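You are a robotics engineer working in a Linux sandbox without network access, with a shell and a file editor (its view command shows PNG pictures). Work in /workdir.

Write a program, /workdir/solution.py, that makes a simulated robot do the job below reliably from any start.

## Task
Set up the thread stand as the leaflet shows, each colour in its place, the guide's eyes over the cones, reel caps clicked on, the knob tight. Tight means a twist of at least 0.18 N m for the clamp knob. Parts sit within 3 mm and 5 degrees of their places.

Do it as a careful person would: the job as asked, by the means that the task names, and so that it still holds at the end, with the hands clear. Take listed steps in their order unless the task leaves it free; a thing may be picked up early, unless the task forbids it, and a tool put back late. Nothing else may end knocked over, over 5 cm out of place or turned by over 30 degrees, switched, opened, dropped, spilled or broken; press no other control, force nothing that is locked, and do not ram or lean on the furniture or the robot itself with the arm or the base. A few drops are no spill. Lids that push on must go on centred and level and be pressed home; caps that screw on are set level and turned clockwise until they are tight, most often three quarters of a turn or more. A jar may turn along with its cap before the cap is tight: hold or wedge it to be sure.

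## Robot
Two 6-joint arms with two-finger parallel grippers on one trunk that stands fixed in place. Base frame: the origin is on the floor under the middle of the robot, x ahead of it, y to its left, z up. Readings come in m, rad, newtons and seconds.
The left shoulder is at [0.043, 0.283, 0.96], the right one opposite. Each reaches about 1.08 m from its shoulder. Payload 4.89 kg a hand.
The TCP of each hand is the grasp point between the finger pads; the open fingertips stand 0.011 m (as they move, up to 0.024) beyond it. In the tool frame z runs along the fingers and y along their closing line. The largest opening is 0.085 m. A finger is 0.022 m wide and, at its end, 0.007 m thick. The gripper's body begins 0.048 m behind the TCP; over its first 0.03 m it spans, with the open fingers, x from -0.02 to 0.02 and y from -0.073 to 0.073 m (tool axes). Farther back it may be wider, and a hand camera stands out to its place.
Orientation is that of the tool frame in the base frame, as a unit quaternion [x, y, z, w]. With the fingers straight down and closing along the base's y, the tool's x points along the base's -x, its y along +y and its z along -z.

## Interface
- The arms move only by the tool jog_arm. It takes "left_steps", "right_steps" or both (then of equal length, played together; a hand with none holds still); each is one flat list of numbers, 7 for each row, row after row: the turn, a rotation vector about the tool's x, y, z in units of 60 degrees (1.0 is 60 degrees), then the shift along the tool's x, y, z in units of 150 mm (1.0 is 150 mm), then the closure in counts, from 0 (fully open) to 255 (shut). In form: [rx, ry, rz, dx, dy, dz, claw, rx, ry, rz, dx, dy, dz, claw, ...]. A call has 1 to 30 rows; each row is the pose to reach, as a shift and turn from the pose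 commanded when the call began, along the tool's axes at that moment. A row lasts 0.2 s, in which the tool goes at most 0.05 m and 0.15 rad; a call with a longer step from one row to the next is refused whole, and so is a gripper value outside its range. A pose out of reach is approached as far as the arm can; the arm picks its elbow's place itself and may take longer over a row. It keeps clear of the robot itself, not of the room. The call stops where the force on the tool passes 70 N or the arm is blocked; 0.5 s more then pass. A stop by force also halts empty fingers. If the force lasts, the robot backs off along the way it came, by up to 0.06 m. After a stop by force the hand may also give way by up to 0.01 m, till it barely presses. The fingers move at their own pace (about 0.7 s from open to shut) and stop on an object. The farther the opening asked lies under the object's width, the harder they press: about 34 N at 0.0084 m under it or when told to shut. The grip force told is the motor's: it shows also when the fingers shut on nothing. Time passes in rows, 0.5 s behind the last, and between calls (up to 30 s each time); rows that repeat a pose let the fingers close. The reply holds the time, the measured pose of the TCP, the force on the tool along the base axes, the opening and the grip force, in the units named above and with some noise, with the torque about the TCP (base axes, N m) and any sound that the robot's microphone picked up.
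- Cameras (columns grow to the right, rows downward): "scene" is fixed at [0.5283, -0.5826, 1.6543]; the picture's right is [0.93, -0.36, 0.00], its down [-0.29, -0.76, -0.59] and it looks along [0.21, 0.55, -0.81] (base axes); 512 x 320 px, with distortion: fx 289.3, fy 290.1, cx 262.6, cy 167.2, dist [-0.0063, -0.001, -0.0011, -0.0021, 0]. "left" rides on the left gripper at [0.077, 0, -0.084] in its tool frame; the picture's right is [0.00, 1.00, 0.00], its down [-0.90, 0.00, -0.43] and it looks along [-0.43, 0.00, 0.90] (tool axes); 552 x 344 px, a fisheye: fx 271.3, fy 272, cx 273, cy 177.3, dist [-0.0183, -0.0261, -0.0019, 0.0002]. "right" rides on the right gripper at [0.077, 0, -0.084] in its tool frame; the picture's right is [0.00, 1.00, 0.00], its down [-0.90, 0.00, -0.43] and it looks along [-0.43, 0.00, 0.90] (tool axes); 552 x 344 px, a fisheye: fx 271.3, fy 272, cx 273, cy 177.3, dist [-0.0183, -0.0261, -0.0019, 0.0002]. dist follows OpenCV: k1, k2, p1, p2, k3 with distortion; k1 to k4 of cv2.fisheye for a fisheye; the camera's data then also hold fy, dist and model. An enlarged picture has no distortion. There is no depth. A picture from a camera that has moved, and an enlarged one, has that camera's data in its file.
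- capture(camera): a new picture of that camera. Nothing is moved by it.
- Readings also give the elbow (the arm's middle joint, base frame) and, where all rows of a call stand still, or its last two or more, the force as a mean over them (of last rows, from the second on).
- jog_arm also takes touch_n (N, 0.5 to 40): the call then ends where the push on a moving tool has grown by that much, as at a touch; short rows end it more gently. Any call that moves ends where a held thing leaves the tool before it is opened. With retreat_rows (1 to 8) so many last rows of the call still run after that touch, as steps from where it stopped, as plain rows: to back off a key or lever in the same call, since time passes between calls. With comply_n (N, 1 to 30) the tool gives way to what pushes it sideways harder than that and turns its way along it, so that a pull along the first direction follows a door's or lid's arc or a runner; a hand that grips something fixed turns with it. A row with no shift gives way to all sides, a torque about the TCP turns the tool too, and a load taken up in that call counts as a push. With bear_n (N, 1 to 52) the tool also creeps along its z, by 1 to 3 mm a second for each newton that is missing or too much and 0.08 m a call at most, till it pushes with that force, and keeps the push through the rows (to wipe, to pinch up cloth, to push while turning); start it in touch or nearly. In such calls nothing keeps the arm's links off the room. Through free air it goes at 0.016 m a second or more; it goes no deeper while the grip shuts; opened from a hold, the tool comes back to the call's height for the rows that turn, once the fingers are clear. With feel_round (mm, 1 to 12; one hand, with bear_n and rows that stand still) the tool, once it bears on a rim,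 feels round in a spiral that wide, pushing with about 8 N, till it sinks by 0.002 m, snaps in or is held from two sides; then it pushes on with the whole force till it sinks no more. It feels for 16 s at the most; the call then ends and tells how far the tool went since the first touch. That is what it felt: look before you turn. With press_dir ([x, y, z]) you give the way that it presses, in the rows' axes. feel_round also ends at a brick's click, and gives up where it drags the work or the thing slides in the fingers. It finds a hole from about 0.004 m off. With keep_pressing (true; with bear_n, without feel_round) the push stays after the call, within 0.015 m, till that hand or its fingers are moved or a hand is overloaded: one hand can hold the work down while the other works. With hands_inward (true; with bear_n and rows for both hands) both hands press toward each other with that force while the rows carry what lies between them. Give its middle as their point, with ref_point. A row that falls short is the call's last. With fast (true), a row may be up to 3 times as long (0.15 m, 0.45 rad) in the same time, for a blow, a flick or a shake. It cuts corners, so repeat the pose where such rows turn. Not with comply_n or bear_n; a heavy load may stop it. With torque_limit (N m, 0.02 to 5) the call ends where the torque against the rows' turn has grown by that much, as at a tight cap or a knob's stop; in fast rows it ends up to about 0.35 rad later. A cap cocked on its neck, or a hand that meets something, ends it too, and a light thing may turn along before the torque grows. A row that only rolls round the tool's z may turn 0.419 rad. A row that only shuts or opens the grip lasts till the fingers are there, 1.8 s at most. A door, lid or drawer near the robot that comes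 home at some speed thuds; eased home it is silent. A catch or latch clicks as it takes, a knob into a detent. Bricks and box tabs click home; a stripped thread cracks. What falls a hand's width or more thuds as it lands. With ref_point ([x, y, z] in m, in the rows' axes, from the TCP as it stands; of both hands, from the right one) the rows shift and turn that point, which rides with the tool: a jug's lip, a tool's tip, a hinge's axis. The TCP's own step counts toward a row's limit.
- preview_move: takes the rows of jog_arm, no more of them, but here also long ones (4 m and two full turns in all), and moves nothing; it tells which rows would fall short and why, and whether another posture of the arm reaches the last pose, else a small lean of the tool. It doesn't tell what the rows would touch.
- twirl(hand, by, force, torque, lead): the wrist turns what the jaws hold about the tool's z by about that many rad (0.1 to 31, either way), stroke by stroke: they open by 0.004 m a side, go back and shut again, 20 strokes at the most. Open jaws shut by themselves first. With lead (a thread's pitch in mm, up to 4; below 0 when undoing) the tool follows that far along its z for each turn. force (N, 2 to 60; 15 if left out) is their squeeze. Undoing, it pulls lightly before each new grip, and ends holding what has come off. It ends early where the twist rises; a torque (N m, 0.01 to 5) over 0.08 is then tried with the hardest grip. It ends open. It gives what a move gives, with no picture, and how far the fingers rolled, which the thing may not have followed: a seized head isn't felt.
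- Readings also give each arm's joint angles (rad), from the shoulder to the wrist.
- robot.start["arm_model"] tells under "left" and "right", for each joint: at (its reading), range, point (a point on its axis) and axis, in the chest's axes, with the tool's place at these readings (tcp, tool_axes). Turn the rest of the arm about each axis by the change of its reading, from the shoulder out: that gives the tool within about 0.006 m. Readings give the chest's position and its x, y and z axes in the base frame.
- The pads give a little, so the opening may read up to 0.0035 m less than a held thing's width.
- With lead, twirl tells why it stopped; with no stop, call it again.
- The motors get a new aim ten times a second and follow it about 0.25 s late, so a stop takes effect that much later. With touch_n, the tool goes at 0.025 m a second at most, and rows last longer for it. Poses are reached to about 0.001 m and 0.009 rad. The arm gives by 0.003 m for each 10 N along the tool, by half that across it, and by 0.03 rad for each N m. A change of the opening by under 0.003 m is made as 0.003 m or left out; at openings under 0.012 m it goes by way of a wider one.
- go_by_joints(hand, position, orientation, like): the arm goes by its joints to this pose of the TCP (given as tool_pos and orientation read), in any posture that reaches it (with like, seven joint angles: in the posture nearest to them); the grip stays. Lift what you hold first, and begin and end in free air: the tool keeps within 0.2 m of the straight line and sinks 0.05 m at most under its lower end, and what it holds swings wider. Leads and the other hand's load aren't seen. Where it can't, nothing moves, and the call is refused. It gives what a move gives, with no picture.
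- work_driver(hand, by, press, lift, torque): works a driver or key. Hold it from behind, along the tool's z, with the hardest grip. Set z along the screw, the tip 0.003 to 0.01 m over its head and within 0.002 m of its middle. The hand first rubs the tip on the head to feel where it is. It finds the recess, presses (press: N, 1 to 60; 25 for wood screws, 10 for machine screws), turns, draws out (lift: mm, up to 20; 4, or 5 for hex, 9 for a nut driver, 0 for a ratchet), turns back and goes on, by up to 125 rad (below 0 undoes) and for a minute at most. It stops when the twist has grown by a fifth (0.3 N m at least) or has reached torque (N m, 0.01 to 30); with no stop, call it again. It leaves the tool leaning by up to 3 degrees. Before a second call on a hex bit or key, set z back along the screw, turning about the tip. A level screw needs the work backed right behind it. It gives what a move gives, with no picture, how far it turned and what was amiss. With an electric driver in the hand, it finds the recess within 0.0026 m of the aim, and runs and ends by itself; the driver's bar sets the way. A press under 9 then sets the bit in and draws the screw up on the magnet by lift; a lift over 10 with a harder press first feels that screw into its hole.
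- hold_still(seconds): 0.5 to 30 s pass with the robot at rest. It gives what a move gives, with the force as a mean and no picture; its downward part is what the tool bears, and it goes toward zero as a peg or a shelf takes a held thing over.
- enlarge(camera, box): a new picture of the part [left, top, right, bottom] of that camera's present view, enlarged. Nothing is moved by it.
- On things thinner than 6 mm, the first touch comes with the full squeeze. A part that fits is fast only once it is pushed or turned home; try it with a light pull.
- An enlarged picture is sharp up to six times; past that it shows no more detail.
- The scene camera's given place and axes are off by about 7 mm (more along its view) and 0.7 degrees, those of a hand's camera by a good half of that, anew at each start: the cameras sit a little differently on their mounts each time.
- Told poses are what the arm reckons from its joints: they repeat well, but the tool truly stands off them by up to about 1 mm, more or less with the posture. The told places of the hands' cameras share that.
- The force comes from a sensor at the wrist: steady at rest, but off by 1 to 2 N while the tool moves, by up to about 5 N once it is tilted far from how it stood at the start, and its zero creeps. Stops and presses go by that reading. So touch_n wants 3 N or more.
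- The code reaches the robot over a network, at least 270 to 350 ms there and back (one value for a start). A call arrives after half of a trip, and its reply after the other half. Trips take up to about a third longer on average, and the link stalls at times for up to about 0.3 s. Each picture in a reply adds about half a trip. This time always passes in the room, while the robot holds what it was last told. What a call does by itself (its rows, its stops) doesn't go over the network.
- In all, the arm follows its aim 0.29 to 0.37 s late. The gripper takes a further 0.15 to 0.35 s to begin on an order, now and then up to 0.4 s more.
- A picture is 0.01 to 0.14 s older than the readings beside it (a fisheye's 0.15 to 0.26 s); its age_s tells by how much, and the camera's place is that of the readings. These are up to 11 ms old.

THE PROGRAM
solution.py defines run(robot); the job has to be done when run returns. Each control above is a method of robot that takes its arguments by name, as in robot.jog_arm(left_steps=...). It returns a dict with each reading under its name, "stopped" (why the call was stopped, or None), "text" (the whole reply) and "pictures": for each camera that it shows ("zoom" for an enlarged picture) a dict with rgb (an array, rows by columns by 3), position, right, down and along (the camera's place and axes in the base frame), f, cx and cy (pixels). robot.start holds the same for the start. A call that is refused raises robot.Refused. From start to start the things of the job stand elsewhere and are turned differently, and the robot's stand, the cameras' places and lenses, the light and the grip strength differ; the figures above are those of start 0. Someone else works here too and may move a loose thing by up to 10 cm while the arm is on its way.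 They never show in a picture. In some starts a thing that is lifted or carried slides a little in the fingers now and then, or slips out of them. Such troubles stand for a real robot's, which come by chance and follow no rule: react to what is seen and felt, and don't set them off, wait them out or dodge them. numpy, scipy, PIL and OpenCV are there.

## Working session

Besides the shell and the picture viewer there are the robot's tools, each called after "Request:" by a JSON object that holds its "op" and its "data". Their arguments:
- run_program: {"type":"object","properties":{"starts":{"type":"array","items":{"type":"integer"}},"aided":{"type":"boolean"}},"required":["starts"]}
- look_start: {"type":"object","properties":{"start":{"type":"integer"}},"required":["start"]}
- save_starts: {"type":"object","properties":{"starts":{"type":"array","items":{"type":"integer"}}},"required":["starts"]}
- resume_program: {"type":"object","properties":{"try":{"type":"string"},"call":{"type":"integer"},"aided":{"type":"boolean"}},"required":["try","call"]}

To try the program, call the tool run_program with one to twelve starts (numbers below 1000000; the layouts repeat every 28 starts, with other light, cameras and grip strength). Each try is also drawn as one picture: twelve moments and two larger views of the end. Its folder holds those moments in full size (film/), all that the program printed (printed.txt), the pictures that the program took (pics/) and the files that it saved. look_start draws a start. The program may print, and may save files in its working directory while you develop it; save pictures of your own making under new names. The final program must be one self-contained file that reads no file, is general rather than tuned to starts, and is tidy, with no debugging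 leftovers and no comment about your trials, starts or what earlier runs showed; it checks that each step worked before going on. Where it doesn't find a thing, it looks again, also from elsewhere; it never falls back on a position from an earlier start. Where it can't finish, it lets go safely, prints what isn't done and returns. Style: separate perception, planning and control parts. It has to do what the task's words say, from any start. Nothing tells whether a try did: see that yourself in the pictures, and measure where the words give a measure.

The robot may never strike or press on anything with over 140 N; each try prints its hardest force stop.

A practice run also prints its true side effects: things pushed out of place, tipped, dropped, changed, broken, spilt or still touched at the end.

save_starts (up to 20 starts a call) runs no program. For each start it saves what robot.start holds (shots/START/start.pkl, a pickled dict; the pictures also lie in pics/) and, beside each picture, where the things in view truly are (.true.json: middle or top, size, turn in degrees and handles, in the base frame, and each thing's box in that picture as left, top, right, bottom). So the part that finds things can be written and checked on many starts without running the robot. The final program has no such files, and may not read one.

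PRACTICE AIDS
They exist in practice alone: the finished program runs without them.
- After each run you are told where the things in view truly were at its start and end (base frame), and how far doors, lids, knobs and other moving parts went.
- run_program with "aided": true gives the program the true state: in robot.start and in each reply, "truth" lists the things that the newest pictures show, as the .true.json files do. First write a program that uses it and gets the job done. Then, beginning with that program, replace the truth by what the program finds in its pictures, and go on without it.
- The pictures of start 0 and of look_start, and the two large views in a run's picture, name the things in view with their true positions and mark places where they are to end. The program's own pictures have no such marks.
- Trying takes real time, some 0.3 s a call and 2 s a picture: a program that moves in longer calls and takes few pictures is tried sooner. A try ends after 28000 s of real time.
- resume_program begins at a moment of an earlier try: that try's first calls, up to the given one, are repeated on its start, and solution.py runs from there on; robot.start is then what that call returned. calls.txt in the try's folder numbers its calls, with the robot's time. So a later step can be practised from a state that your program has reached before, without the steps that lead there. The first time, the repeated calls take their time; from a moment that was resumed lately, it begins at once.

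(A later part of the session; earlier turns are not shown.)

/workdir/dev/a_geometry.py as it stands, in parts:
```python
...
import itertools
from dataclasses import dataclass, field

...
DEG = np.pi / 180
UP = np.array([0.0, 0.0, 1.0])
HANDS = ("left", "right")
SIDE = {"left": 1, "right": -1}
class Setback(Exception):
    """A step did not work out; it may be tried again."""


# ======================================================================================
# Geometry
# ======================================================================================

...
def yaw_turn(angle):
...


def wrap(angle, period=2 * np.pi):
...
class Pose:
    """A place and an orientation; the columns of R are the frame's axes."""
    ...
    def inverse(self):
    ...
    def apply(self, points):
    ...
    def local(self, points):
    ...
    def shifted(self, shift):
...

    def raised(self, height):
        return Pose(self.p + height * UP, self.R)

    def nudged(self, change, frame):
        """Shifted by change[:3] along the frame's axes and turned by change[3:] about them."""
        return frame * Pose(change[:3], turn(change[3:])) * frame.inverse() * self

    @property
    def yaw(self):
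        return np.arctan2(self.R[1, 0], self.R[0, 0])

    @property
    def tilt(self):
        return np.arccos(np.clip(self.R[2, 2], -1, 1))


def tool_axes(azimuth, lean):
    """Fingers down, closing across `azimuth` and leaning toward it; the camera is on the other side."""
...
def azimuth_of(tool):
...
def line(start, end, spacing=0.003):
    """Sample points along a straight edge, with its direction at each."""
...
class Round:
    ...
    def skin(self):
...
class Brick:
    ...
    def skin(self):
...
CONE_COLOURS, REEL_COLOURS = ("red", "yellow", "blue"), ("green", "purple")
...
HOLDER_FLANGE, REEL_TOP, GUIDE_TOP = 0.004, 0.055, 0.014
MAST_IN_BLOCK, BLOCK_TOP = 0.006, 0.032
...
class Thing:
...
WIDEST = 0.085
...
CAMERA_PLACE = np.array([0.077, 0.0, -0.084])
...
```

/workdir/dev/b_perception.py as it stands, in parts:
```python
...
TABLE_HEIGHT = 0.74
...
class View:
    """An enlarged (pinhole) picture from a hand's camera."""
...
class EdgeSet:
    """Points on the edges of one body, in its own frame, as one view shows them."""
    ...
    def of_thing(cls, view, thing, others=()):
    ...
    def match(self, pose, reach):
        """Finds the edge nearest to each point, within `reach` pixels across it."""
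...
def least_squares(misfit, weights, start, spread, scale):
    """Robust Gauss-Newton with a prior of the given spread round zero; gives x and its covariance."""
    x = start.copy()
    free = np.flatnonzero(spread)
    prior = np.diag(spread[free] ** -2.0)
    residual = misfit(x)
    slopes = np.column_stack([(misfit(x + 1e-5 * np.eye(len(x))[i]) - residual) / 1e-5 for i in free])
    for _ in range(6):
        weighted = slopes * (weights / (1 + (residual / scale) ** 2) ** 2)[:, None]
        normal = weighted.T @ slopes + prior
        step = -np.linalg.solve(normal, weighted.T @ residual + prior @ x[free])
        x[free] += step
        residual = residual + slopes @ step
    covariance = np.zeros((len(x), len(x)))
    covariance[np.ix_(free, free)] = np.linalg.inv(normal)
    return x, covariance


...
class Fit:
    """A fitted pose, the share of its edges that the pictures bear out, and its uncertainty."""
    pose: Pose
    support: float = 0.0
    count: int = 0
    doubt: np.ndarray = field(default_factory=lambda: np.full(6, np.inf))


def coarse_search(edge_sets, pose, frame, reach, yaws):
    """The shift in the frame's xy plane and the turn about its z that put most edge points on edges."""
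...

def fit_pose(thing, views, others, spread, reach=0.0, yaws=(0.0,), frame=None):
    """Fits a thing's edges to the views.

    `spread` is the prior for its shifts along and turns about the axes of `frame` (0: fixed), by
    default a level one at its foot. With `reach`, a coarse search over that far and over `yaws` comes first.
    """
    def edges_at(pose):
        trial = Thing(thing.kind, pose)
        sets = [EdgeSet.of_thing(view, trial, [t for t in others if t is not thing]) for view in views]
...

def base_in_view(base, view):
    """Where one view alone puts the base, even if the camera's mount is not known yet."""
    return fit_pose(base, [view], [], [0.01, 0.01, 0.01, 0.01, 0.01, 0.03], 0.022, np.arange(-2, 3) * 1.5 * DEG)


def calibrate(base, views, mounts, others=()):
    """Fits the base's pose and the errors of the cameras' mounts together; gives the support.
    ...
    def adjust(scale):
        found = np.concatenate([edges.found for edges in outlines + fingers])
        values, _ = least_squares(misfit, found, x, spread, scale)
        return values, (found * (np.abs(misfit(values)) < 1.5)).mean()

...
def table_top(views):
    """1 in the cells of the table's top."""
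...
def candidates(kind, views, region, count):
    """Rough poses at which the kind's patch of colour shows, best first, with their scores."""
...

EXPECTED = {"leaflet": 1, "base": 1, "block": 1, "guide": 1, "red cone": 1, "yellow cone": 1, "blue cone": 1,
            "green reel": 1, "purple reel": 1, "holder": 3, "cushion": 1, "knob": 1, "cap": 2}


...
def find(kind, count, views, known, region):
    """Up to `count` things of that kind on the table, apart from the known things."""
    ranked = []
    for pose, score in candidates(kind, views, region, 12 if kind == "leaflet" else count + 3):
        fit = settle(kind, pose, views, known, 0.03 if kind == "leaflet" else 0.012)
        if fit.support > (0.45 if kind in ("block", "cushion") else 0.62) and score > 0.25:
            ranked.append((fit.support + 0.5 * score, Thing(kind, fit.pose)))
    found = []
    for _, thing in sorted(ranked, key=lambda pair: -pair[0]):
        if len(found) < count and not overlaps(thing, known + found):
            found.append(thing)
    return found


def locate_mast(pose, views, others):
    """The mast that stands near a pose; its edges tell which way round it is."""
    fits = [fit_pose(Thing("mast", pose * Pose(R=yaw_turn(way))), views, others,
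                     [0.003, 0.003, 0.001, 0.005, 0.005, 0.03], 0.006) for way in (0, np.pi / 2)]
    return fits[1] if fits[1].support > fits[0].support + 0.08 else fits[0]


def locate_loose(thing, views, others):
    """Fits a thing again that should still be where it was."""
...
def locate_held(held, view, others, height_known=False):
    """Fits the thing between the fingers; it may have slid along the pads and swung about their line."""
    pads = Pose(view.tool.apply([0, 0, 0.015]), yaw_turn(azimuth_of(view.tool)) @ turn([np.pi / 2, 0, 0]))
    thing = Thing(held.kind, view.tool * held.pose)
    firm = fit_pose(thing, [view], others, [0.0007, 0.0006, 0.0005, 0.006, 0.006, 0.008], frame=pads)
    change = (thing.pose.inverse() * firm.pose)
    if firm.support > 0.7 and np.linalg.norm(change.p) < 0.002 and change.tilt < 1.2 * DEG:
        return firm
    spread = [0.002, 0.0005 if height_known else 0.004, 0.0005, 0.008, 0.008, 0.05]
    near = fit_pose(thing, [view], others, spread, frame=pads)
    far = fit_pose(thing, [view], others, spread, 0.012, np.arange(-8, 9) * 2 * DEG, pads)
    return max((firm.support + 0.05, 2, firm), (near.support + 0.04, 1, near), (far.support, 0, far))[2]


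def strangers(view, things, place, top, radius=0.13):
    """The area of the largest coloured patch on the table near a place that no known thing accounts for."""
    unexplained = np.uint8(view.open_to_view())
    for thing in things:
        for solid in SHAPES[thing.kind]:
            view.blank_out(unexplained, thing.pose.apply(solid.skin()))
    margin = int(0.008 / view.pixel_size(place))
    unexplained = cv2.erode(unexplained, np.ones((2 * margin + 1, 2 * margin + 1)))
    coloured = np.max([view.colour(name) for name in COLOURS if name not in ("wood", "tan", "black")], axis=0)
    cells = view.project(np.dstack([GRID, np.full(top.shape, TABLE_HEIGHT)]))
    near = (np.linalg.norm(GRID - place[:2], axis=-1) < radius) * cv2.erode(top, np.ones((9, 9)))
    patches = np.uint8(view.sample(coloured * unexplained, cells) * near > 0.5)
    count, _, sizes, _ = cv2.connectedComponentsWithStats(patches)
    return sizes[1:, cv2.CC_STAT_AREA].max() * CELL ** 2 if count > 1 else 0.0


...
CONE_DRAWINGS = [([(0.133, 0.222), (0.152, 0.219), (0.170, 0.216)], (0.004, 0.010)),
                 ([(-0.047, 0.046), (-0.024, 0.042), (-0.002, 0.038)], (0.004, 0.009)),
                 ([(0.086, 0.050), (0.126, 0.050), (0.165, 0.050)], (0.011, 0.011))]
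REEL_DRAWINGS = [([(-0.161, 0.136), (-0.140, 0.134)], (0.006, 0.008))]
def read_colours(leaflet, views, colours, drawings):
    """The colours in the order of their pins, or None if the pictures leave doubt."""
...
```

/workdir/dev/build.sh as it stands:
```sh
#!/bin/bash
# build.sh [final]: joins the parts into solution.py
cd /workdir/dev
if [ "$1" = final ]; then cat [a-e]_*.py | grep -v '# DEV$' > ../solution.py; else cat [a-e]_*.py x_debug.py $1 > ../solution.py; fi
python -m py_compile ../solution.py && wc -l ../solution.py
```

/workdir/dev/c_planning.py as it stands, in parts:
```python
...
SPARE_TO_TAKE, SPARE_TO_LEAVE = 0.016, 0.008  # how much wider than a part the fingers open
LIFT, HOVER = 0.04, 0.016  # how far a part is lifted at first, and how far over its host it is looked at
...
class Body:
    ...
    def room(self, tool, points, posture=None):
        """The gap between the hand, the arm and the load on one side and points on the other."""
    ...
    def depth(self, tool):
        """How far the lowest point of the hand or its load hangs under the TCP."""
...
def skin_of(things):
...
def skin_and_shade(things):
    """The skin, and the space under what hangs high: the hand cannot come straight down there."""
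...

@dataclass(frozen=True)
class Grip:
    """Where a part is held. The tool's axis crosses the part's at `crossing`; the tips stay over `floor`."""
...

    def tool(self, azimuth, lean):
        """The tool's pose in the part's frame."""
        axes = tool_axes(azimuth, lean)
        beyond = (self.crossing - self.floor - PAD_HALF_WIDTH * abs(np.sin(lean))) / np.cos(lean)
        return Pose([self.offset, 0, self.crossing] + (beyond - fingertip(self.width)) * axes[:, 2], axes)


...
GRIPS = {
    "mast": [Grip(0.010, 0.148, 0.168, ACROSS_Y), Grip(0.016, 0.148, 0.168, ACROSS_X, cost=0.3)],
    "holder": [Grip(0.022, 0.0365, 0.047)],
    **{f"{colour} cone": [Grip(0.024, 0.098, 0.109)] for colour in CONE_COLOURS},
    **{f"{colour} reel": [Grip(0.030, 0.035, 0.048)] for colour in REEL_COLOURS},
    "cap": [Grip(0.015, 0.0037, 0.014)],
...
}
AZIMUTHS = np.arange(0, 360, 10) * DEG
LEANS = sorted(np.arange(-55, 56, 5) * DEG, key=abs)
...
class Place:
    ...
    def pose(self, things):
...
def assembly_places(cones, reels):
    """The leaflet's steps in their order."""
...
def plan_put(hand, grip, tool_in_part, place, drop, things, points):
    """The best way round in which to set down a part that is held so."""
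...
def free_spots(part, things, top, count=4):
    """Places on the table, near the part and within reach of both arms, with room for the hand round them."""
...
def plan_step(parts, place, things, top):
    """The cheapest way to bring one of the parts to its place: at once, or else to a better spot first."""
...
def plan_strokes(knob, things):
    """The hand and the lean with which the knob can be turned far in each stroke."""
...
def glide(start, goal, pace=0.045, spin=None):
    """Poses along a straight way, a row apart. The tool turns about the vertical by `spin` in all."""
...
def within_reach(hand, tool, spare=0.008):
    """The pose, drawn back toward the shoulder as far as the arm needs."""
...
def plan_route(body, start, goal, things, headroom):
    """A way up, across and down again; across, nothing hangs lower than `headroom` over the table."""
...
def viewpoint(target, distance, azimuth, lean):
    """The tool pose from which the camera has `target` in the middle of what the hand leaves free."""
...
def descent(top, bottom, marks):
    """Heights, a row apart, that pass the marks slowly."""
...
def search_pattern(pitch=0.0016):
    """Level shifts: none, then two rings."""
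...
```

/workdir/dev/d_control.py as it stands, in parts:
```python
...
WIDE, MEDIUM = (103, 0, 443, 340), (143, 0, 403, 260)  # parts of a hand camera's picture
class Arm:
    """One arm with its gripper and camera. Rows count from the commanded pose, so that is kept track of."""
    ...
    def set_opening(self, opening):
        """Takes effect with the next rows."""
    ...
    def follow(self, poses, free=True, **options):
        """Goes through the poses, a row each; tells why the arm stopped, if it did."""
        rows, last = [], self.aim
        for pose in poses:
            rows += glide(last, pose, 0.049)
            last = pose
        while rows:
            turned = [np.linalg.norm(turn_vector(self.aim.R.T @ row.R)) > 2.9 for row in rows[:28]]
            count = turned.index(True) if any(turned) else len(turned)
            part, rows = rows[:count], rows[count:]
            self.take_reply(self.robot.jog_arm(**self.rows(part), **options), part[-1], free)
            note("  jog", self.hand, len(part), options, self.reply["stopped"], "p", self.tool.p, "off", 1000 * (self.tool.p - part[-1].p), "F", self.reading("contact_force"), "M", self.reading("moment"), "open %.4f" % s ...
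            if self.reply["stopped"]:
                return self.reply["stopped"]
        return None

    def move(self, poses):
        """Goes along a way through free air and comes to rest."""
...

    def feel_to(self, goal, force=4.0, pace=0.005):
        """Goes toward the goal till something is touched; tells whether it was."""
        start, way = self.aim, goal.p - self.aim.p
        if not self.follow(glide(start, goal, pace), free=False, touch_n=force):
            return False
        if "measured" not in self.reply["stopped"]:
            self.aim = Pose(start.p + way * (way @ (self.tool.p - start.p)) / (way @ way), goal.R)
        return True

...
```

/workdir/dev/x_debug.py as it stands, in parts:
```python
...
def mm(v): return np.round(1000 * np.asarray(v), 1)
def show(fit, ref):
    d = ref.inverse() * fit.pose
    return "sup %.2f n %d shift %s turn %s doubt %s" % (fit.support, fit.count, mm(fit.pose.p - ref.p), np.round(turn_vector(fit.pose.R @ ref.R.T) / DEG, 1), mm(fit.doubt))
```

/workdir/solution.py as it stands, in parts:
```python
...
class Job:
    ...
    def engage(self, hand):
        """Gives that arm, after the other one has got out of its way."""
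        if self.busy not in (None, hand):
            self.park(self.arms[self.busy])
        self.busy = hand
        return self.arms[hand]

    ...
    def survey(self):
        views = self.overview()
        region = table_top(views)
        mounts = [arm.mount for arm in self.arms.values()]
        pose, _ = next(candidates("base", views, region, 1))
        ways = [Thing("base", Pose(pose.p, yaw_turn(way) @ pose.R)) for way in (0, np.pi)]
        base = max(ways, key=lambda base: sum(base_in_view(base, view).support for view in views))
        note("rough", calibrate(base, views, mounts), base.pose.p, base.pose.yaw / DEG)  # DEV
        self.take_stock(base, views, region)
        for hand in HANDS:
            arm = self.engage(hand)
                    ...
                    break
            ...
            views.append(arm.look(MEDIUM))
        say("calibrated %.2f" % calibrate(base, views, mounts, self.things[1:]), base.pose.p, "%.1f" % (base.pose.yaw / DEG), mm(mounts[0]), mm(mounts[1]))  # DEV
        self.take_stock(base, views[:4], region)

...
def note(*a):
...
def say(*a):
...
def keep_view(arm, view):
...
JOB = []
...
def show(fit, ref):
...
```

View /workdir/tmp/g.png

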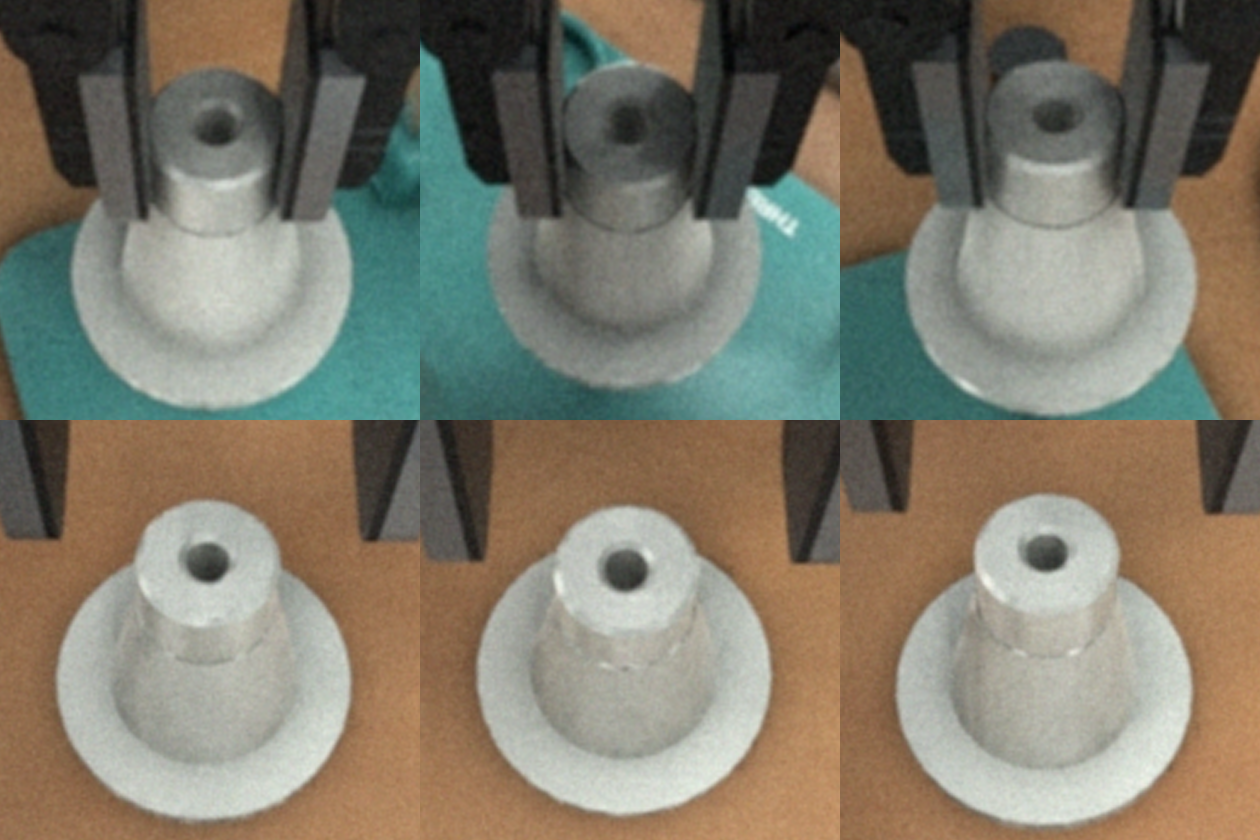

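```bash
cd /workdir; python - <<'EOF'
s=open('dev/b_perception.py').read()
a=s.index("def fit_pose("); b=s.index("def base_in_view(")
s=s[:a]+'''def fit_pose(thing, views, others, spread, reach=0.0, yaws=(0.0,), frame=None, squash=0.0):
    """Fits a thing's edges to the views.

    `spread` is the prior for its shifts along and turns about the axes of `frame` (0: fixed), by default a
    level one at its foot; `squash` that for the share by which it is narrower along the frame's z.
    With `reach`, a coarse search over that far and over `yaws` comes first.
    """
    def edges_at(pose):
        trial = Thing(thing.kind, pose)
        sets = [EdgeSet.of_thing(view, trial, [t for t in others if t is not thing]) for view in views]
        return [edges for edges in sets if len(edges) >= 6]

    start, spread, frame = thing.pose, np.append(spread, squash), frame or Pose(thing.pose.p)
    edge_sets = edges_at(start)
    if reach and edge_sets:
        start = coarse_search(edge_sets, start, frame, reach, yaws)
        edge_sets = edges_at(start)
    if not edge_sets:
        return Fit(start)
    change, across = np.zeros(7), frame.R[:, 2] @ start.R

    def shown(x):
        return start.nudged(x[:6], frame) * Pose(R=np.eye(3) - x[6] * np.outer(across, across))

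    def misfit(x):
        return np.concatenate([edges.misfit(shown(x)) for edges in edge_sets])

    for pixels in (7, 4, 3, 2.5):
        for edges in edge_sets:
            edges.match(shown(change), pixels)
        found = np.concatenate([edges.found for edges in edge_sets])
        change = least_squares(misfit, found, change, spread, 0.6 * pixels)
    return Fit(start.nudged(change[:6], frame), (found * (np.abs(misfit(change)) < 1.5)).mean(), len(found))


'''+s[b:]
s=s.replace('''round zero; gives x and its covariance."""''','''round zero."""''')
s=s.replace('''    covariance = np.zeros((len(x), len(x)))
    covariance[np.ix_(free, free)] = np.linalg.inv(normal)
    return x, covariance
''','''    return x
''')
s=s.replace("values, _ = least_squares(","values = least_squares(")
s=s.replace('''    """A fitted pose, the share of its edges that the pictures bear out, and its uncertainty."""''','''    """A fitted pose, the share of its edge points that the pictures bear out, and how many were in view."""''')
s=s.replace("    doubt: np.ndarray = field(default_factory=lambda: np.full(6, np.inf))\n","")
a=s.index("    firm = fit_pose(thing, [view]"); b=s.index("def strangers(")
s=s[:a]+'''    squash = 0.0 if held.kind in ("mast", "guide") else 0.03
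    firm = fit_pose(thing, [view], others, [0.0007, 0.0005, 0.0005, 0.006, 0.006, 0.008], frame=pads, squash=squash)
    change = thing.pose.inverse() * firm.pose
    if firm.support > 0.75 and np.linalg.norm(change.p) < 0.002 and change.tilt < 1.2 * DEG:
        return firm
    spread = [0.002, 0.0005 if height_known else 0.003, 0.0005, 0.008, 0.008, 0.05]
    near = fit_pose(thing, [view], others, spread, frame=pads, squash=squash)
    far = fit_pose(thing, [view], others, spread, 0.012, np.arange(-8, 9) * 2 * DEG, pads, squash)
    return max((firm.support + 0.07, 2, firm), (near.support + 0.04, 1, near), (far.support, 0, far))[2]


'''+s[b:]
open('dev/b_perception.py','w').write(s)
s=open('dev/a_geometry.py').read().replace("import dataclass, field","import dataclass")
open('dev/a_geometry.py','w').write(s)
s=open('dev/x_debug.py').read().replace(' doubt %s"','"').replace(", mm(fit.doubt))",")")
open('dev/x_debug.py','w').write(s)
EOF
python tmp/t15.py | head -14
```

```text
[ 0.566 -0.626] [1.278 0.666]
13 mast 0.89 81 [-1.2 -0.5  0.2] 0.2
16 holder 0.94 50 [ 0.7 -0.7 -0.1] 0.3
19 holder 0.82 47 [-1.7  0.6 -0.5] 0.1
22 holder 0.98 52 [ 0.9 -0.5 -0.4] 0.4
25 red cone 0.96 87 [-1.1  0.1  0.4] 0.6
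28 yellow cone 0.96 89 [-0.5 -0.2  0.4] 0.2
31 blue cone 0.92 90 [-1.8 -0.   0.7] 0.6
34 green reel 0.86 100 [ 2.2 -0.2 -2.3] 0.2
37 purple reel 0.84 98 [ 0.6 -0.3 -0.8] 0.4
40 cap 0.98 13 [ 0.3 -0.1 -0.1] 0.0
43 cap 0.98 15 [ 0.1  0.1 -0.1] 0.0
46 cushion 0.96 48 [ 2.6 -0.1 -2.1] 0.5
49 guide 0.98 58 [0.  0.2 0.4] 0.1
```

```bash
cd /workdir; python - <<'EOF'
s=open('dev/d_control.py').read()
a=s.index("    def feel_to(self")
s=s[:a]+'''    def feel_along(self, poses, force):
        """Goes along a straight way till something is touched; tells whether it was."""
        start, way = self.aim, poses[-1].p - self.aim.p
        if not self.follow(poses, free=False, touch_n=force):
            return False
        if "measured" not in self.reply["stopped"]:
            self.aim = Pose(start.p + way * (way @ (self.tool.p - start.p)) / (way @ way), self.aim.R)
        return True

    def approach(self, goal):
        """Goes straight to the goal, where nothing should be in the way."""
        if self.feel_along(glide(self.aim, goal, 0.005), 4.5):
            raise Setback(f"the {self.hand} hand touched something on its way")

    def bear_down(self, force, spiral):
        """Pushes down with that force and feels round for the way in."""
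        down = [float(value) for value in self.aim.R.T @ -UP]
        self.follow([self.aim] * 4, free=False, bear_n=force, feel_round=spiral, press_dir=down)
        self.aim = self.tool

    def swing(self, axis, angle, pace, **options):
        """Turns the hand about an upright axis; tells why it stopped, if it did."""
        count = int(np.ceil(abs(angle) / pace))
        rows = [self.aim.nudged([0, 0, 0, 0, 0, angle * (i + 1) / count], Pose(axis)) for i in range(count)]
        return self.follow(rows, free=False, **options)

    def rise(self, height, pace=0.015):
        self.move([within_reach(self.hand, pose) for pose in glide(self.aim, self.aim.raised(height), pace)])

    def heard(self, sound):
        return any(sound in line for line in self.reply["text"].splitlines() if line.startswith("heard"))

    def look(self, box=WIDE, past_load=False):
        picture = self.robot.enlarge(camera=self.hand, box=list(box))["pictures"]["zoom"]
        view = View(picture, self.tool, self.opening, self.mount, self.held if past_load else None)
        keep_view(self, view)  # DEV
        return view
'''
s=s.replace('''    @property
    def body(self):''','''    @property
    def load(self):
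        """The held thing where it is now."""
        return Thing(self.held.kind, self.tool * self.held.pose)

    @property
    def body(self):''')
s=s.replace('''self.reply.get("sound", ""))  # DEV''','''[l for l in self.reply["text"].splitlines() if l.startswith("heard")])  # DEV''')
s=s.replace('''options, self.reply["stopped"], "p"''','''{k: v for k, v in options.items() if k != "press_dir"}, (self.reply["stopped"] or "")[:110], "t", self.reply.get("t"), "p"''')
open('dev/d_control.py','w').write(s)
EOF
cat > dev/e_job.py <<'EOF'


# ======================================================================================
# The job
# ======================================================================================

OVER_PARTS, OVER_MAST = 0.135, 0.25  # heights over the table that clear the loose parts, and the mast
ATTEMPTS = 6
SEATED = 0.003  # a part that stops no higher than this over its seat is home
TIGHT = 0.28  # N m
# Sets of views of the table: the camera's place (y toward the hand's own side), azimuth and lean in degrees.
LOOKOUTS = [[((0.56, 0.14, 1.25), 0, 14), ((0.56, 0.42, 1.25), 0, 14)],
            [((0.72, 0.52, 1.22), -65, 4), ((0.66, 0.08, 1.22), 35, 0)],
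            [((0.68, 0.32, 1.20), -20, 20), ((0.50, 0.25, 1.20), 10, -5)]]


class Job:
    """What is known of the table, and the steps that change it."""

    def __init__(self, robot):
        self.arms = {hand: Arm(robot, hand) for hand in HANDS}
        self.busy = None
        self.things, self.mounted = [], []
        self.top = None
        self.plan = None
        self.wary = True
        JOB.append(self)  # DEV

    def one(self, kind):
        return next((thing for thing in self.things if thing.kind == kind), None)

    def loose(self, kind):
        return [thing for thing in self.things if thing.kind == kind and thing not in self.mounted]

    @property
    def holding(self):
        return next((arm for arm in self.arms.values() if arm.held), None)

    # ---- Getting about

    def travel(self, arm, goal, headroom=OVER_MAST):
        arm.move(plan_route(arm.body, arm.aim, goal, self.things, headroom))

    def park(self, arm):
        self.travel(arm, Pose([0.42, SIDE[arm.hand] * 0.5, 1.12], tool_axes(0, 0)))

    def engage(self, hand):
        """Gives that arm, after the other one has got out of its way."""
        if self.busy not in (None, hand):
            self.park(self.arms[self.busy])
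        self.busy = hand
        return self.arms[hand]

    # ---- Looking

    def overview(self, lookouts):
        views = []
        for hand in sorted(HANDS[::-1], key=lambda hand: hand != self.busy):
            arm = self.engage(hand)
            for place, azimuth, lean in lookouts:
                axes = tool_axes(SIDE[hand] * azimuth * DEG, lean * DEG)
                goal = Pose(np.array(place) * [1, SIDE[hand], 1] - axes @ CAMERA_PLACE, axes)
                if arm.held:
                    goal = goal.raised(max(TABLE_HEIGHT + OVER_MAST + arm.body.depth(goal) - goal.p[2], 0))
                else:
                    arm.set_opening(WIDEST)
                self.travel(arm, within_reach(hand, goal))
                views.append(arm.look(past_load=True))
        return views

    def close_views(self, base):
        views = []
        for hand in sorted(HANDS, key=lambda hand: hand != self.busy):
            arm = self.engage(hand)
            for distance in (0.34, 0.38, 0.42, 0.46):
                goal = within_reach(hand, viewpoint(base.pose.p, distance, -SIDE[hand] * 85 * DEG, 10 * DEG))
                if arm.body.room(goal, skin_of(self.things)) > 0.04:
                    break
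            self.travel(arm, goal)
            views.append(arm.look(MEDIUM))
        return views

    def survey(self):
        """Calibrates the cameras on the base, finds the kit and reads the leaflet; gives the places in order."""
        mounts = [arm.mount for arm in self.arms.values()]
        for lookouts in [LOOKOUTS[0]] + LOOKOUTS:
            for mount in mounts:
                mount[:] = 0
            views = self.overview(lookouts)
            self.top = table_top(views)
            base = find_base(views, self.top)
            if not base or calibrate(base, views, mounts) < 0.7:
                continue
            self.things = [base]
            self.take_stock(views)
            support = calibrate(base, views + self.close_views(base), mounts, self.things[1:])
            say("calibrated %.2f" % support, base.pose.p, "%.1f" % (base.pose.yaw / DEG), mm(mounts[0]), mm(mounts[1]))  # DEV
            if support > 0.78:
                break
        else:
            raise Setback("the base could not be made out")
        for lookouts in LOOKOUTS[1:] + [None]:
            self.take_stock(views)
            leaflet = self.one("leaflet")
            cones = leaflet and read_colours(leaflet, views, CONE_COLOURS, CONE_DRAWINGS)
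            reels = leaflet and read_colours(leaflet, views, REEL_COLOURS, REEL_DRAWINGS)
            if cones and reels and not self.missing():
                return assembly_places(cones, reels)
            say("survey again:", self.missing(), cones, reels)  # DEV
            if lookouts:
                views = views[-4:] * bool(self.missing()) + self.overview(lookouts)
        raise Setback(f"not made out: {', '.join(self.missing()) or 'the colours on the leaflet'}")

    def missing(self):
        """The kinds of which fewer are accounted for than the kit has."""
        known = [thing.kind for thing in self.things] + [arm.held.kind for arm in self.arms.values() if arm.held]
        return [kind for kind, count in EXPECTED.items() for _ in range(count - known.count(kind))]

    def take_stock(self, views):
        """Keeps the loose things that are still where they were, and looks for the others."""
        for thing in [t for t in self.things if t.kind != "base" and t not in self.mounted]:
            fit = locate_loose(thing, views, self.things)
            if fit.support > least_support(thing.kind):
                thing.pose = fit.pose
            elif fit.count:
                self.things.remove(thing)
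        for kind in dict.fromkeys(self.missing()):
            if kind != "mast":
                self.things += find(kind, self.missing().count(kind), views, self.things, self.top)
            elif self.one("block"):
                fit = locate_mast(self.one("block").pose.raised(MAST_IN_BLOCK), views, self.things)
                self.things += [Thing(kind, fit.pose)] * int(fit.support > least_support(kind))
        for t in self.things: note("   ", t.kind, t.pose.p, "%.0f" % (t.pose.yaw / DEG))  # DEV

    def look_round(self, wanted):
        """Looks over the table anew, from other places too as long as something is not found."""
        for lookouts in LOOKOUTS:
            views = self.overview(lookouts)
            base = self.one("base")
            fit = locate_loose(base, views, self.things)
            if fit.support < 0.7:
                found = find_base(views, self.top, base, self.mounted)
                fit = locate_loose(found, views, []) if found else fit
            self.move_base(fit.pose)
            self.take_stock(views)
            say("   looked round: base %.2f" % fit.support, "missing", self.missing())  # DEV
            if fit.support > 0.45 and not set(self.missing()) - {"block", "leaflet"}:
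                return
        if wanted in self.missing() and not self.loose(wanted):
            raise Failure(f"the {wanted} is not to be found")

    def move_base(self, pose):
        base = self.one("base")
        shift = pose * base.pose.inverse()
        for thing in [base] + self.mounted:
            thing.pose = shift * thing.pose

    def track(self, kind, view, hiding=()):
        """Brings the pose of a host up to date."""
        host = self.one(kind)
        fit = fit_pose(host, [view], self.things + list(hiding), HOST_SPREADS[kind], 0.005)
        note("track", kind, show(fit, host.pose))  # DEV
        if fit.count < 20:
            return
        if fit.support < 0.5:
            raise Setback(f"the {kind} is not where it was")
        if kind == "base":
            self.move_base(fit.pose)
        else:
            host.pose = fit.pose

    def watch(self, view, place, hiding=()):
        """Objects if something has turned up near where the hand is going."""
        area = strangers(view, self.things + list(hiding), place, self.top)
        if area: note("strangers", area * 1e6)  # DEV
        if self.wary and area > 0.0004:
            raise Setback("something has been moved")

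    # ---- Taking a part

    def refit(self, part, view):
        fit = locate_loose(part, [view], self.things)
        note("refit", part.kind, show(fit, part.pose))  # DEV
        if fit.support < least_support(part.kind):
            raise Setback(f"the {part.kind} is not where it was")
        turned = abs(wrap(fit.pose.yaw - part.pose.yaw)) > 1
        part.pose = fit.pose
        if turned:
            raise Setback(f"the {part.kind} stands the other way round")

    def take(self, plan):
        arm, part = self.engage(plan.hand), plan.part
        arm.set_opening(plan.grip.width + SPARE_TO_TAKE)
        grasp = part.pose * plan.take
        lowest = grasp.p[2] - arm.body.depth(grasp)
        over, high = part.skin()[:, 2].max() + 0.02 - lowest, TABLE_HEIGHT + OVER_PARTS - lowest
        self.travel(arm, within_reach(arm.hand, grasp.raised(max(over, high))), OVER_PARTS)
        view = arm.look()
        self.refit(part, view)
        self.watch(view, part.pose.p)
        if high > over + 0.02:
            arm.move(glide(arm.aim, within_reach(arm.hand, (part.pose * plan.take).raised(over)), 0.02))
            self.refit(part, arm.look(MEDIUM))
        grasp = part.pose * plan.take
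        arm.move(glide(arm.aim, within_reach(arm.hand, grasp.raised(over - 0.012))))
        arm.approach(grasp)
        arm.grip(0)
        if not -0.004 < arm.opening - plan.grip.width < 0.003:
            arm.grip(plan.grip.width + SPARE_TO_TAKE)
            raise Setback(f"the fingers did not close on the {part.kind}")
        in_hand = arm.tool.inverse() * part.pose
        arm.held = Thing(part.kind, in_hand.shifted([0, -in_hand.apply(plan.grip.point)[1], 0]))
        self.things.remove(part)
        self.plan = plan
        seat = plan.place.pose(self.things)
        on_host = np.linalg.norm((part.pose.p - seat.p)[:2]) < 0.01
        arm.rise(max(LIFT * (0.5 + 0.5 * (part.kind == "mast")),
                     on_host * (seat.p[2] + plan.place.rise + 0.01 - part.pose.p[2])), 0.01)

    # ---- Putting it in its place

    def still_holds(self, arm):
        if arm.held and arm.opening < self.plan.grip.width - 0.005:
            arm.held = None
        return arm.held is not None

    def sight(self, arm, place, height_known=False):
        """Looks at the part in the fingers and at its host; gives the tool's pose that seats the part."""
        if not self.still_holds(arm):
            raise Setback(f"the {place.kind} has slipped from the fingers")
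        view = arm.look()
        fit = locate_held(arm.held, view, self.things, height_known)
        note("held", place.kind, show(fit, arm.load.pose), "in tool", mm(view.tool.local(fit.pose.p) - arm.held.pose.p))  # DEV
        if fit.support > 0.45:
            arm.held.pose = view.tool.inverse() * fit.pose
        if place.host:
            self.track(place.host, view, [arm.load])
        seat, yaw = place.pose(self.things).p, arm.load.pose.yaw
        self.watch(view, seat, [arm.load])
        if place.host and place.kind in ("mast", "guide"):
            yaw += wrap(self.one("base").pose.yaw - yaw, np.pi)
        return Pose(seat, yaw_turn(yaw)) * arm.held.pose.inverse()

    def lower(self, arm, goal, top, bottom, marks, force=5.0):
        """Lowers the part from `top` toward `bottom` over its seat till it touches; gives the height reached."""
        arm.feel_along([goal.raised(height) for height in descent(top, bottom, marks)], force)
        return arm.tool.p[2] - goal.p[2]

    def enter(self, arm, place, goal, bottom):
        """Sets the part onto its host, trying beside the aim where it meets the rim; gives the height reached."""
        top, bite = place.rise + 0.004, BITES.get(place.kind, 0.006)
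        for tries, shift in enumerate([np.zeros(3)] + search_pattern()):
            aim = goal.shifted(shift)
            arm.move([aim.raised(top)])
            height = self.lower(arm, aim, top, bottom, (place.rise, bottom + 0.006))
            note("enter", tries, mm(shift), "height", mm(height))  # DEV
            if not place.host or height < place.rise - bite:
                self.tries = tries  # DEV
                return goal, height
            arm.move([Pose([*arm.aim.p[:2], goal.p[2] + max(top, height + 0.004)], arm.aim.R)])
            if tries == 0:
                arm.held.pose = arm.tool.inverse() * slide_along_sight(arm.load.pose, arm.tool, place.rise - height)
                arm.move([goal.raised(place.rise + HOVER).shifted(self.sidestep(place))])
                goal = self.sight(arm, place, height_known=True)
        raise Setback(f"the {place.kind} does not go on")

    def sidestep(self, place):
        """The guide would hide the mast, so it is looked at from beside it."""
        return -0.035 * self.one("base").pose.R[:, 1] * (place.host == "mast")

    def press_home(self, arm, place, goal, height):
        """Brings a part that is on its host the rest of the way down."""
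        if place.kind == "cap":
            for force in (15, 24, 32):
                arm.bear_down(force, 4)
                if arm.heard("snap"):
                    return
            raise Setback("the cap does not click on")
        for _ in range(3):
            if height < SEATED + self.plan.drop:
                return
            if place.kind == "guide":
                arm.bear_down(7, 3)
                height = arm.tool.p[2] - goal.p[2]
            else:
                arm.aim = arm.tool
                eased = Pose([*arm.aim.p[:2], goal.p[2]], arm.aim.R)
                height = self.lower(arm, eased, height, self.plan.drop or -0.006, (0,), 8.0)
            note("press", mm(height))  # DEV
        if height > place.rise - 0.015 and place.kind == "mast":
            raise Setback("the mast does not go down")

    def let_go(self, arm, pose):
        """Leaves the part, which should now be at that pose, and lifts the hand clear of it."""
        part = Thing(arm.held.kind, pose)
        arm.grip(self.plan.grip.width + SPARE_TO_LEAVE)
        arm.aim, arm.held = arm.tool, None
        self.things.append(part)
        arm.rise(max(part.skin()[:, 2].max() + 0.02 - (arm.aim.p[2] - arm.body.depth(arm.aim)), 0.02))
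        return part

    def put(self, arm):
        """Sets the held part down as planned; gives it."""
        plan, place = self.plan, self.plan.place
        hover = (place.pose(self.things) * plan.put).raised(place.rise + HOVER)
        self.travel(arm, hover.shifted(self.sidestep(place)), OVER_PARTS)
        goal = self.sight(arm, place)
        goal, height = self.enter(arm, place, goal, plan.drop or -0.007)
        first = height  # DEV
        if place.host and place.kind != "knob":
            self.press_home(arm, place, goal, height)
        self.info = "%s %s%d tries %d h %.1f>%.1f" % (place.kind, arm.hand[0], round(np.arcsin(-plan.take.R[2, 0]) / DEG), self.tries, 1000 * first, 1000 * (arm.tool.p[2] - goal.p[2]))  # DEV
        return self.let_go(arm, goal * arm.held.pose)

    def check(self, arm, part, place):
        """Looks whether the part sits in its place; where it does not, notes where it is stuck."""
        view = arm.look()
        self.track("base", view)
        seat = Pose(place.pose(self.things).p, part.pose.R)
        fit = locate_seated(Thing(part.kind, seat), place.rise, view, [t for t in self.things if t is not part])
        off = seat.inverse() * fit.pose
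        say(self.info, "| sup %.2f" % fit.support, mm(off.p), "tilt %.1f yaw %.1f" % (off.tilt / DEG, off.yaw / DEG))  # DEV
        highest = 0.008 if part.kind == "knob" else SEATED
        if (fit.support < least_support(part.kind) or np.linalg.norm(off.p[:2]) > 0.004 or off.p[2] > highest
                or off.tilt > 5 * DEG):
            part.pose = fit.pose
            raise Setback(f"the {part.kind} does not sit in its place")
        part.pose = fit.pose if part.kind in HOST_SPREADS else seat
        self.mounted.append(part)

    def fit_part(self, place):
        """One try at a step of the leaflet."""
        while True:
            if self.holding:
                self.plan = replan_put(self.plan, self.holding.held, place, self.things, self.top)
            else:
                plan = plan_step(self.loose(place.kind), place, self.things, self.top)
                if not plan:
                    raise Setback(f"there is no way to bring the {place.kind} to its place")
                note("==", place.kind, plan.hand, "cost %.1f" % plan.cost, plan.grip, plan.drop, plan.place.host)  # DEV
                self.take(plan)
            arm = self.engage(self.plan.hand)
            part = self.put(arm)
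            if self.plan.place is place:
                return self.check(arm, part, place)
            say("staged", self.info)  # DEV

    # ---- The knob

    def knob_height(self, arm):
        """Looks at the knob on the mast; gives its height over the guide."""
        view, knob = arm.look(), self.one("knob")
        self.track("guide", view)
        seat = Pose(self.one("guide").pose.apply(GUIDE_TOP * UP))
        fit = locate_seated(Thing("knob", seat), 0.01, view, [t for t in self.things if t is not knob])
        note("knob", show(fit, seat))  # DEV
        if fit.support < least_support("knob"):
            self.mounted.remove(knob)
            raise Setback("the knob is not on the mast")
        knob.pose = Pose([*(seat.p + fit.pose.p)[:2] / 2, seat.p[2]])
        return fit.pose.p[2] - seat.p[2]

    def tighten(self, place):
        """Screws the knob down stroke by stroke; where it begins to bind, a slow stroke makes it tight."""
        if self.one("knob") not in self.mounted:
            self.fit_part(place)
        knob, grip = self.one("knob"), GRIPS["knob"][0]
        strokes = plan_strokes(Thing("knob", Pose(knob.pose.p + 0.002 * UP)), self.things)
        if not strokes:
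            raise Setback("there is no way to turn the knob")
        arm = self.engage(strokes.hand)
        arm.set_opening(grip.width + SPARE_TO_TAKE)
        self.travel(arm, (Pose(knob.pose.p) * strokes.tool).raised(LIFT), OVER_PARTS)
        self.knob_height(arm)
        axis, binding, turned = knob.pose.p + 0.002 * UP, False, 0.0
        start = Pose(axis) * strokes.tool
        arm.move([start.raised(0.026)])
        arm.approach(start)
        while turned < 11 * 2 * np.pi:
            arm.grip(0)
            if abs(arm.opening - grip.width) > 0.004:
                arm.grip(grip.width + SPARE_TO_TAKE)
                raise Setback("the fingers did not close on the knob")
            pace, limit = (0.04, TIGHT) if binding else (0.13, 0.6 * TIGHT)
            stopped = arm.swing(axis, -strokes.sweep, pace, torque_limit=limit)
            swept = np.pi - (np.pi - azimuth_of(start) + azimuth_of(arm.tool)) % (2 * np.pi)
            turned += swept
            note("stroke %.0f" % (swept / DEG), binding, stopped)  # DEV
            arm.grip(grip.width + 0.012)
            if stopped and binding:
                break
            binding = bool(stopped)
            arm.swing(axis, swept, 0.135)
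            arm.follow([start])
        else:
            raise Setback("the knob does not get tight")
        arm.rise(LIFT)
        height = self.knob_height(arm)
        say("tight after %.2f turns, last %.0f deg, height %.1f, guide yaw %.1f" % (turned / 2 / np.pi, swept / DEG, 1000 * height, wrap(self.one("guide").pose.yaw - self.one("base").pose.yaw) / DEG))  # DEV
        if height > 0.0025:
            raise Setback("the knob binds before it is down")

    # ---- The whole

    def persist(self, action, place):
        """Does a step; after a setback it frees the hand, looks over the table and tries again."""
        for attempt in range(ATTEMPTS):
            self.wary = attempt == 0
            try:
                if attempt:
                    self.back_off()
                    self.look_round(place.kind)
                return action(place)
            except Setback as setback:
                print(f"{place.kind}: {setback}")
                note("SETBACK", setback)  # DEV
        raise Failure(f"the {place.kind} could not be fitted")

    def back_off(self):
        arm = self.arms[self.busy]
        self.still_holds(arm)
        arm.aim = arm.tool
        arm.follow([within_reach(arm.hand, pose) for pose in glide(arm.aim, arm.aim.raised(LIFT), 0.01)])

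    def withdraw(self):
        """Sets down what a hand still holds, and takes the hands away."""
        for arm in sorted(self.arms.values(), key=lambda arm: arm.hand != self.busy):
            if self.still_holds(arm):
                self.wary = False
                self.plan = replan_put(self.plan, arm.held, None, self.things, self.top)
                self.put(self.engage(arm.hand))
        if self.busy:
            self.park(self.arms[self.busy])


def run(robot):
    job = Job(robot)
    to_do = ["find the kit"]
    try:
        places = job.survey()
        steps = [(f"fit the {place.kind}", job.fit_part, place) for place in places]
        steps.append(("tighten the knob", job.tighten, places[-1]))
        to_do = [name for name, _, _ in steps]
        for _, action, place in steps:
            job.persist(action, place)
            to_do.pop(0)
    except (Setback, Failure, robot.Refused) as reason:
        print(f"Stopped: {reason}. Not done: {', '.join(to_do)}.")
    try:
        job.withdraw()
    except (Setback, robot.Refused) as reason:
        print(f"The hands could not be taken away: {reason}.")
    if not to_do:
        print("The thread stand is set up.")
EOF
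python - <<'EOF'
s=open('/workdir/dev/a_geometry.py').read()
s=s.replace('''it may be tried again."""
''','''it may be tried again."""


class Failure(Exception):
    """The job cannot be finished."""
''')
open('/workdir/dev/a_geometry.py','w').write(s)

s=open('/workdir/dev/b_perception.py').read()
s=s.replace('''EXPECTED = {"leaflet": 1, "base": 1, "block": 1, "guide": 1, "red cone": 1, "yellow cone": 1, "blue cone": 1,
            "green reel": 1, "purple reel": 1, "holder": 3, "cushion": 1, "knob": 1, "cap": 2}
''','''EXPECTED = {"leaflet": 1, "base": 1, "block": 1, "mast": 1, "guide": 1, "red cone": 1, "yellow cone": 1,
            "blue cone": 1, "green reel": 1, "purple reel": 1, "holder": 3, "cushion": 1, "knob": 1, "cap": 2}
HOST_SPREADS = {"base": [0.001, 0.001, 0.0007, 0, 0, 0.004], "mast": [0.0007, 0.0007, 0.0005, 0.012, 0.012, 0.02],
                "guide": [0.002, 0.002, 0.001, 0.01, 0.01, 0.03]}


def least_support(kind):
    """What a fit needs to be believed; wooden things stand out little from the table."""
    return {"block": 0.42, "cushion": 0.5, "mast": 0.5}.get(kind, 0.6)
''')
s=s.replace('fit.support > (0.45 if kind in ("block", "cushion") else 0.62) and','fit.support > least_support(kind) and')
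s=s.replace('''def locate_mast(pose''','''def find_base(views, region, former=None, mounted=()):
    """The base, whichever way round; what was mounted on the former one has moved along with it."""
    ranked = []
    for (pose, _), way in itertools.product(candidates("base", views, region, 1), (0, np.pi)):
        base = Thing("base", Pose(pose.p, yaw_turn(way) @ pose.R))
        riders = [Thing(thing.kind, base.pose * former.pose.inverse() * thing.pose) for thing in mounted]
        fits = [base_in_view(base, view, riders) for view in views]
        if former:
            base.pose = max(fits, key=lambda fit: fit.support * fit.count).pose
            base.pose = Pose([*base.pose.p[:2], former.pose.p[2]], yaw_turn(base.pose.yaw))
        ranked.append((sum(fit.support for fit in fits), way, base))
    return max(ranked)[2] if ranked else None


def locate_mast(pose''')
s=s.replace('''def base_in_view(base, view):''','''def base_in_view(base, view, others=()):''').replace("fit_pose(base, [view], [], [0.01, 0.01, 0.01, 0.01, 0.01, 0.03], 0.022, np.arange(-2, 3) * 1.5 * DEG)","fit_pose(base, [view], others, [0.01] * 5 + [0.03], 0.022, np.arange(-2, 3) * 1.5 * DEG)")
s=s.replace('''def strangers(''','''def slide_along_sight(pose, tool, height):
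    """A pose moved along the camera's line of sight, where a picture tells least, till it is that much higher."""
    sight = pose.p - tool.apply(CAMERA_PLACE)
    return pose.shifted(sight * np.sign(height) * max(abs(height) - 0.001, 0) / sight[2])


def locate_seated(thing, rise, view, others):
    """Fits a part that should be on its seat, but may be stuck up to `rise` over it."""
    spread = [0.0008, 0.0008, 0.003, 0.02, 0.02, 0.03 * (thing.kind in HOST_SPREADS)]
    best = fit_pose(thing, [view], others, spread)
    if best.support < 0.8:
        for height in np.arange(0.002, rise + 0.004, 0.004):
            fit = fit_pose(Thing(thing.kind, thing.pose.raised(height)), [view], others, spread, 0.002)
            best = fit if fit.support > best.support + 0.05 else best
    return best


def strangers(''')
open('/workdir/dev/b_perception.py','w').write(s)

s=open('/workdir/dev/c_planning.py').read()
s=s.replace('''    def tool(self, azimuth, lean):
        """The tool's pose in the part's frame."""''','''    @property
    def point(self):
        return np.array([self.offset, 0, self.crossing])

    def tool(self, azimuth, lean):
        """The tool's pose in the part's frame."""''').replace("Pose([self.offset, 0, self.crossing] + (beyond","Pose(self.point + (beyond")
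s=s.replace('''AZIMUTHS = np''','''# How far under its host's top a part has to get to be on it; a cap is pressed on from the top.
BITES = {"cushion": 0.0035, "knob": 0.003, "cap": -0.004}
AZIMUTHS = np''')
s=s.replace('''@dataclass
class Strokes:''','''def replan_put(plan, held, place, things, top):
    """A new way to set down a part that is in the fingers already: at its place, or else on the table."""
    tool_in_part, points = held.pose.inverse(), skin_and_shade(things)
    spots = [] if place and place.kind == "mast" else list(free_spots(plan.part, things, top))
    for goal, drop in [(place, 0.0), (place, plan.drop)] * bool(place) + [(spot, 0.0) for spot in spots]:
        put = plan_put(plan.hand, plan.grip, tool_in_part, goal, drop, things, points)
        if put:
            return replace(plan, place=goal, put=put.tool, drop=drop)
    raise Setback(f"there is no way to set the {held.kind} down")


@dataclass
class Strokes:''')
open('/workdir/dev/c_planning.py','w').write(s)
s=open('/workdir/dev/a_geometry.py').read().replace("import dataclass\n","import dataclass, replace\n")
open('/workdir/dev/a_geometry.py','w').write(s)
EOF
dev/build.sh; python -m pyflakes solution.py 2>&1 | head
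```

```text
1859 ../solution.py
python3.13: No module named pyflakes
```

```bash
cd /workdir; sed -i 's/swept = np.pi - (np.pi - azimuth_of(start) + azimuth_of(arm.tool)) % (2 \* np.pi)/swept = wrap(azimuth_of(start) - azimuth_of(arm.tool))/' dev/e_job.py; dev/build.sh; cat > tmp/undefined.py <<'EOF'
import ast,builtins,sys
src=open(sys.argv[1]).read(); tree=ast.parse(src); names=set(dir(builtins))
for n in ast.walk(tree):
    if isinstance(n,(ast.FunctionDef,ast.ClassDef)): names.add(n.name)
    elif isinstance(n,ast.Name) and isinstance(n.ctx,ast.Store): names.add(n.id)
    elif isinstance(n,ast.arg): names.add(n.arg)
    elif isinstance(n,ast.alias): names.add(n.asname or n.name)
    elif isinstance(n,ast.ExceptHandler) and n.name: names.add(n.name)
used={n.id for n in ast.walk(tree) if isinstance(n,ast.Name) and isinstance(n.ctx,ast.Load)}|{n.attr for n in ast.walk(tree) if isinstance(n,ast.Attribute)}
print('undefined',sorted({n.id for n in ast.walk(tree) if isinstance(n,ast.Name)}-names))
top=[n.name for n in ast.walk(tree) if isinstance(n,(ast.FunctionDef,ast.ClassDef))]+[x.id for n in tree.body if isinstance(n,ast.Assign) for t in n.targets for x in ast.walk(t) if isinstance(x,ast.Name)]
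print('unused',[n for n in top if n not in used and not n.startswith('__')])
EOF
python tmp/undefined.py solution.py
```

```text
1859 ../solution.py
undefined []
unused ['run', 'FISHEYE_SIZE']
```

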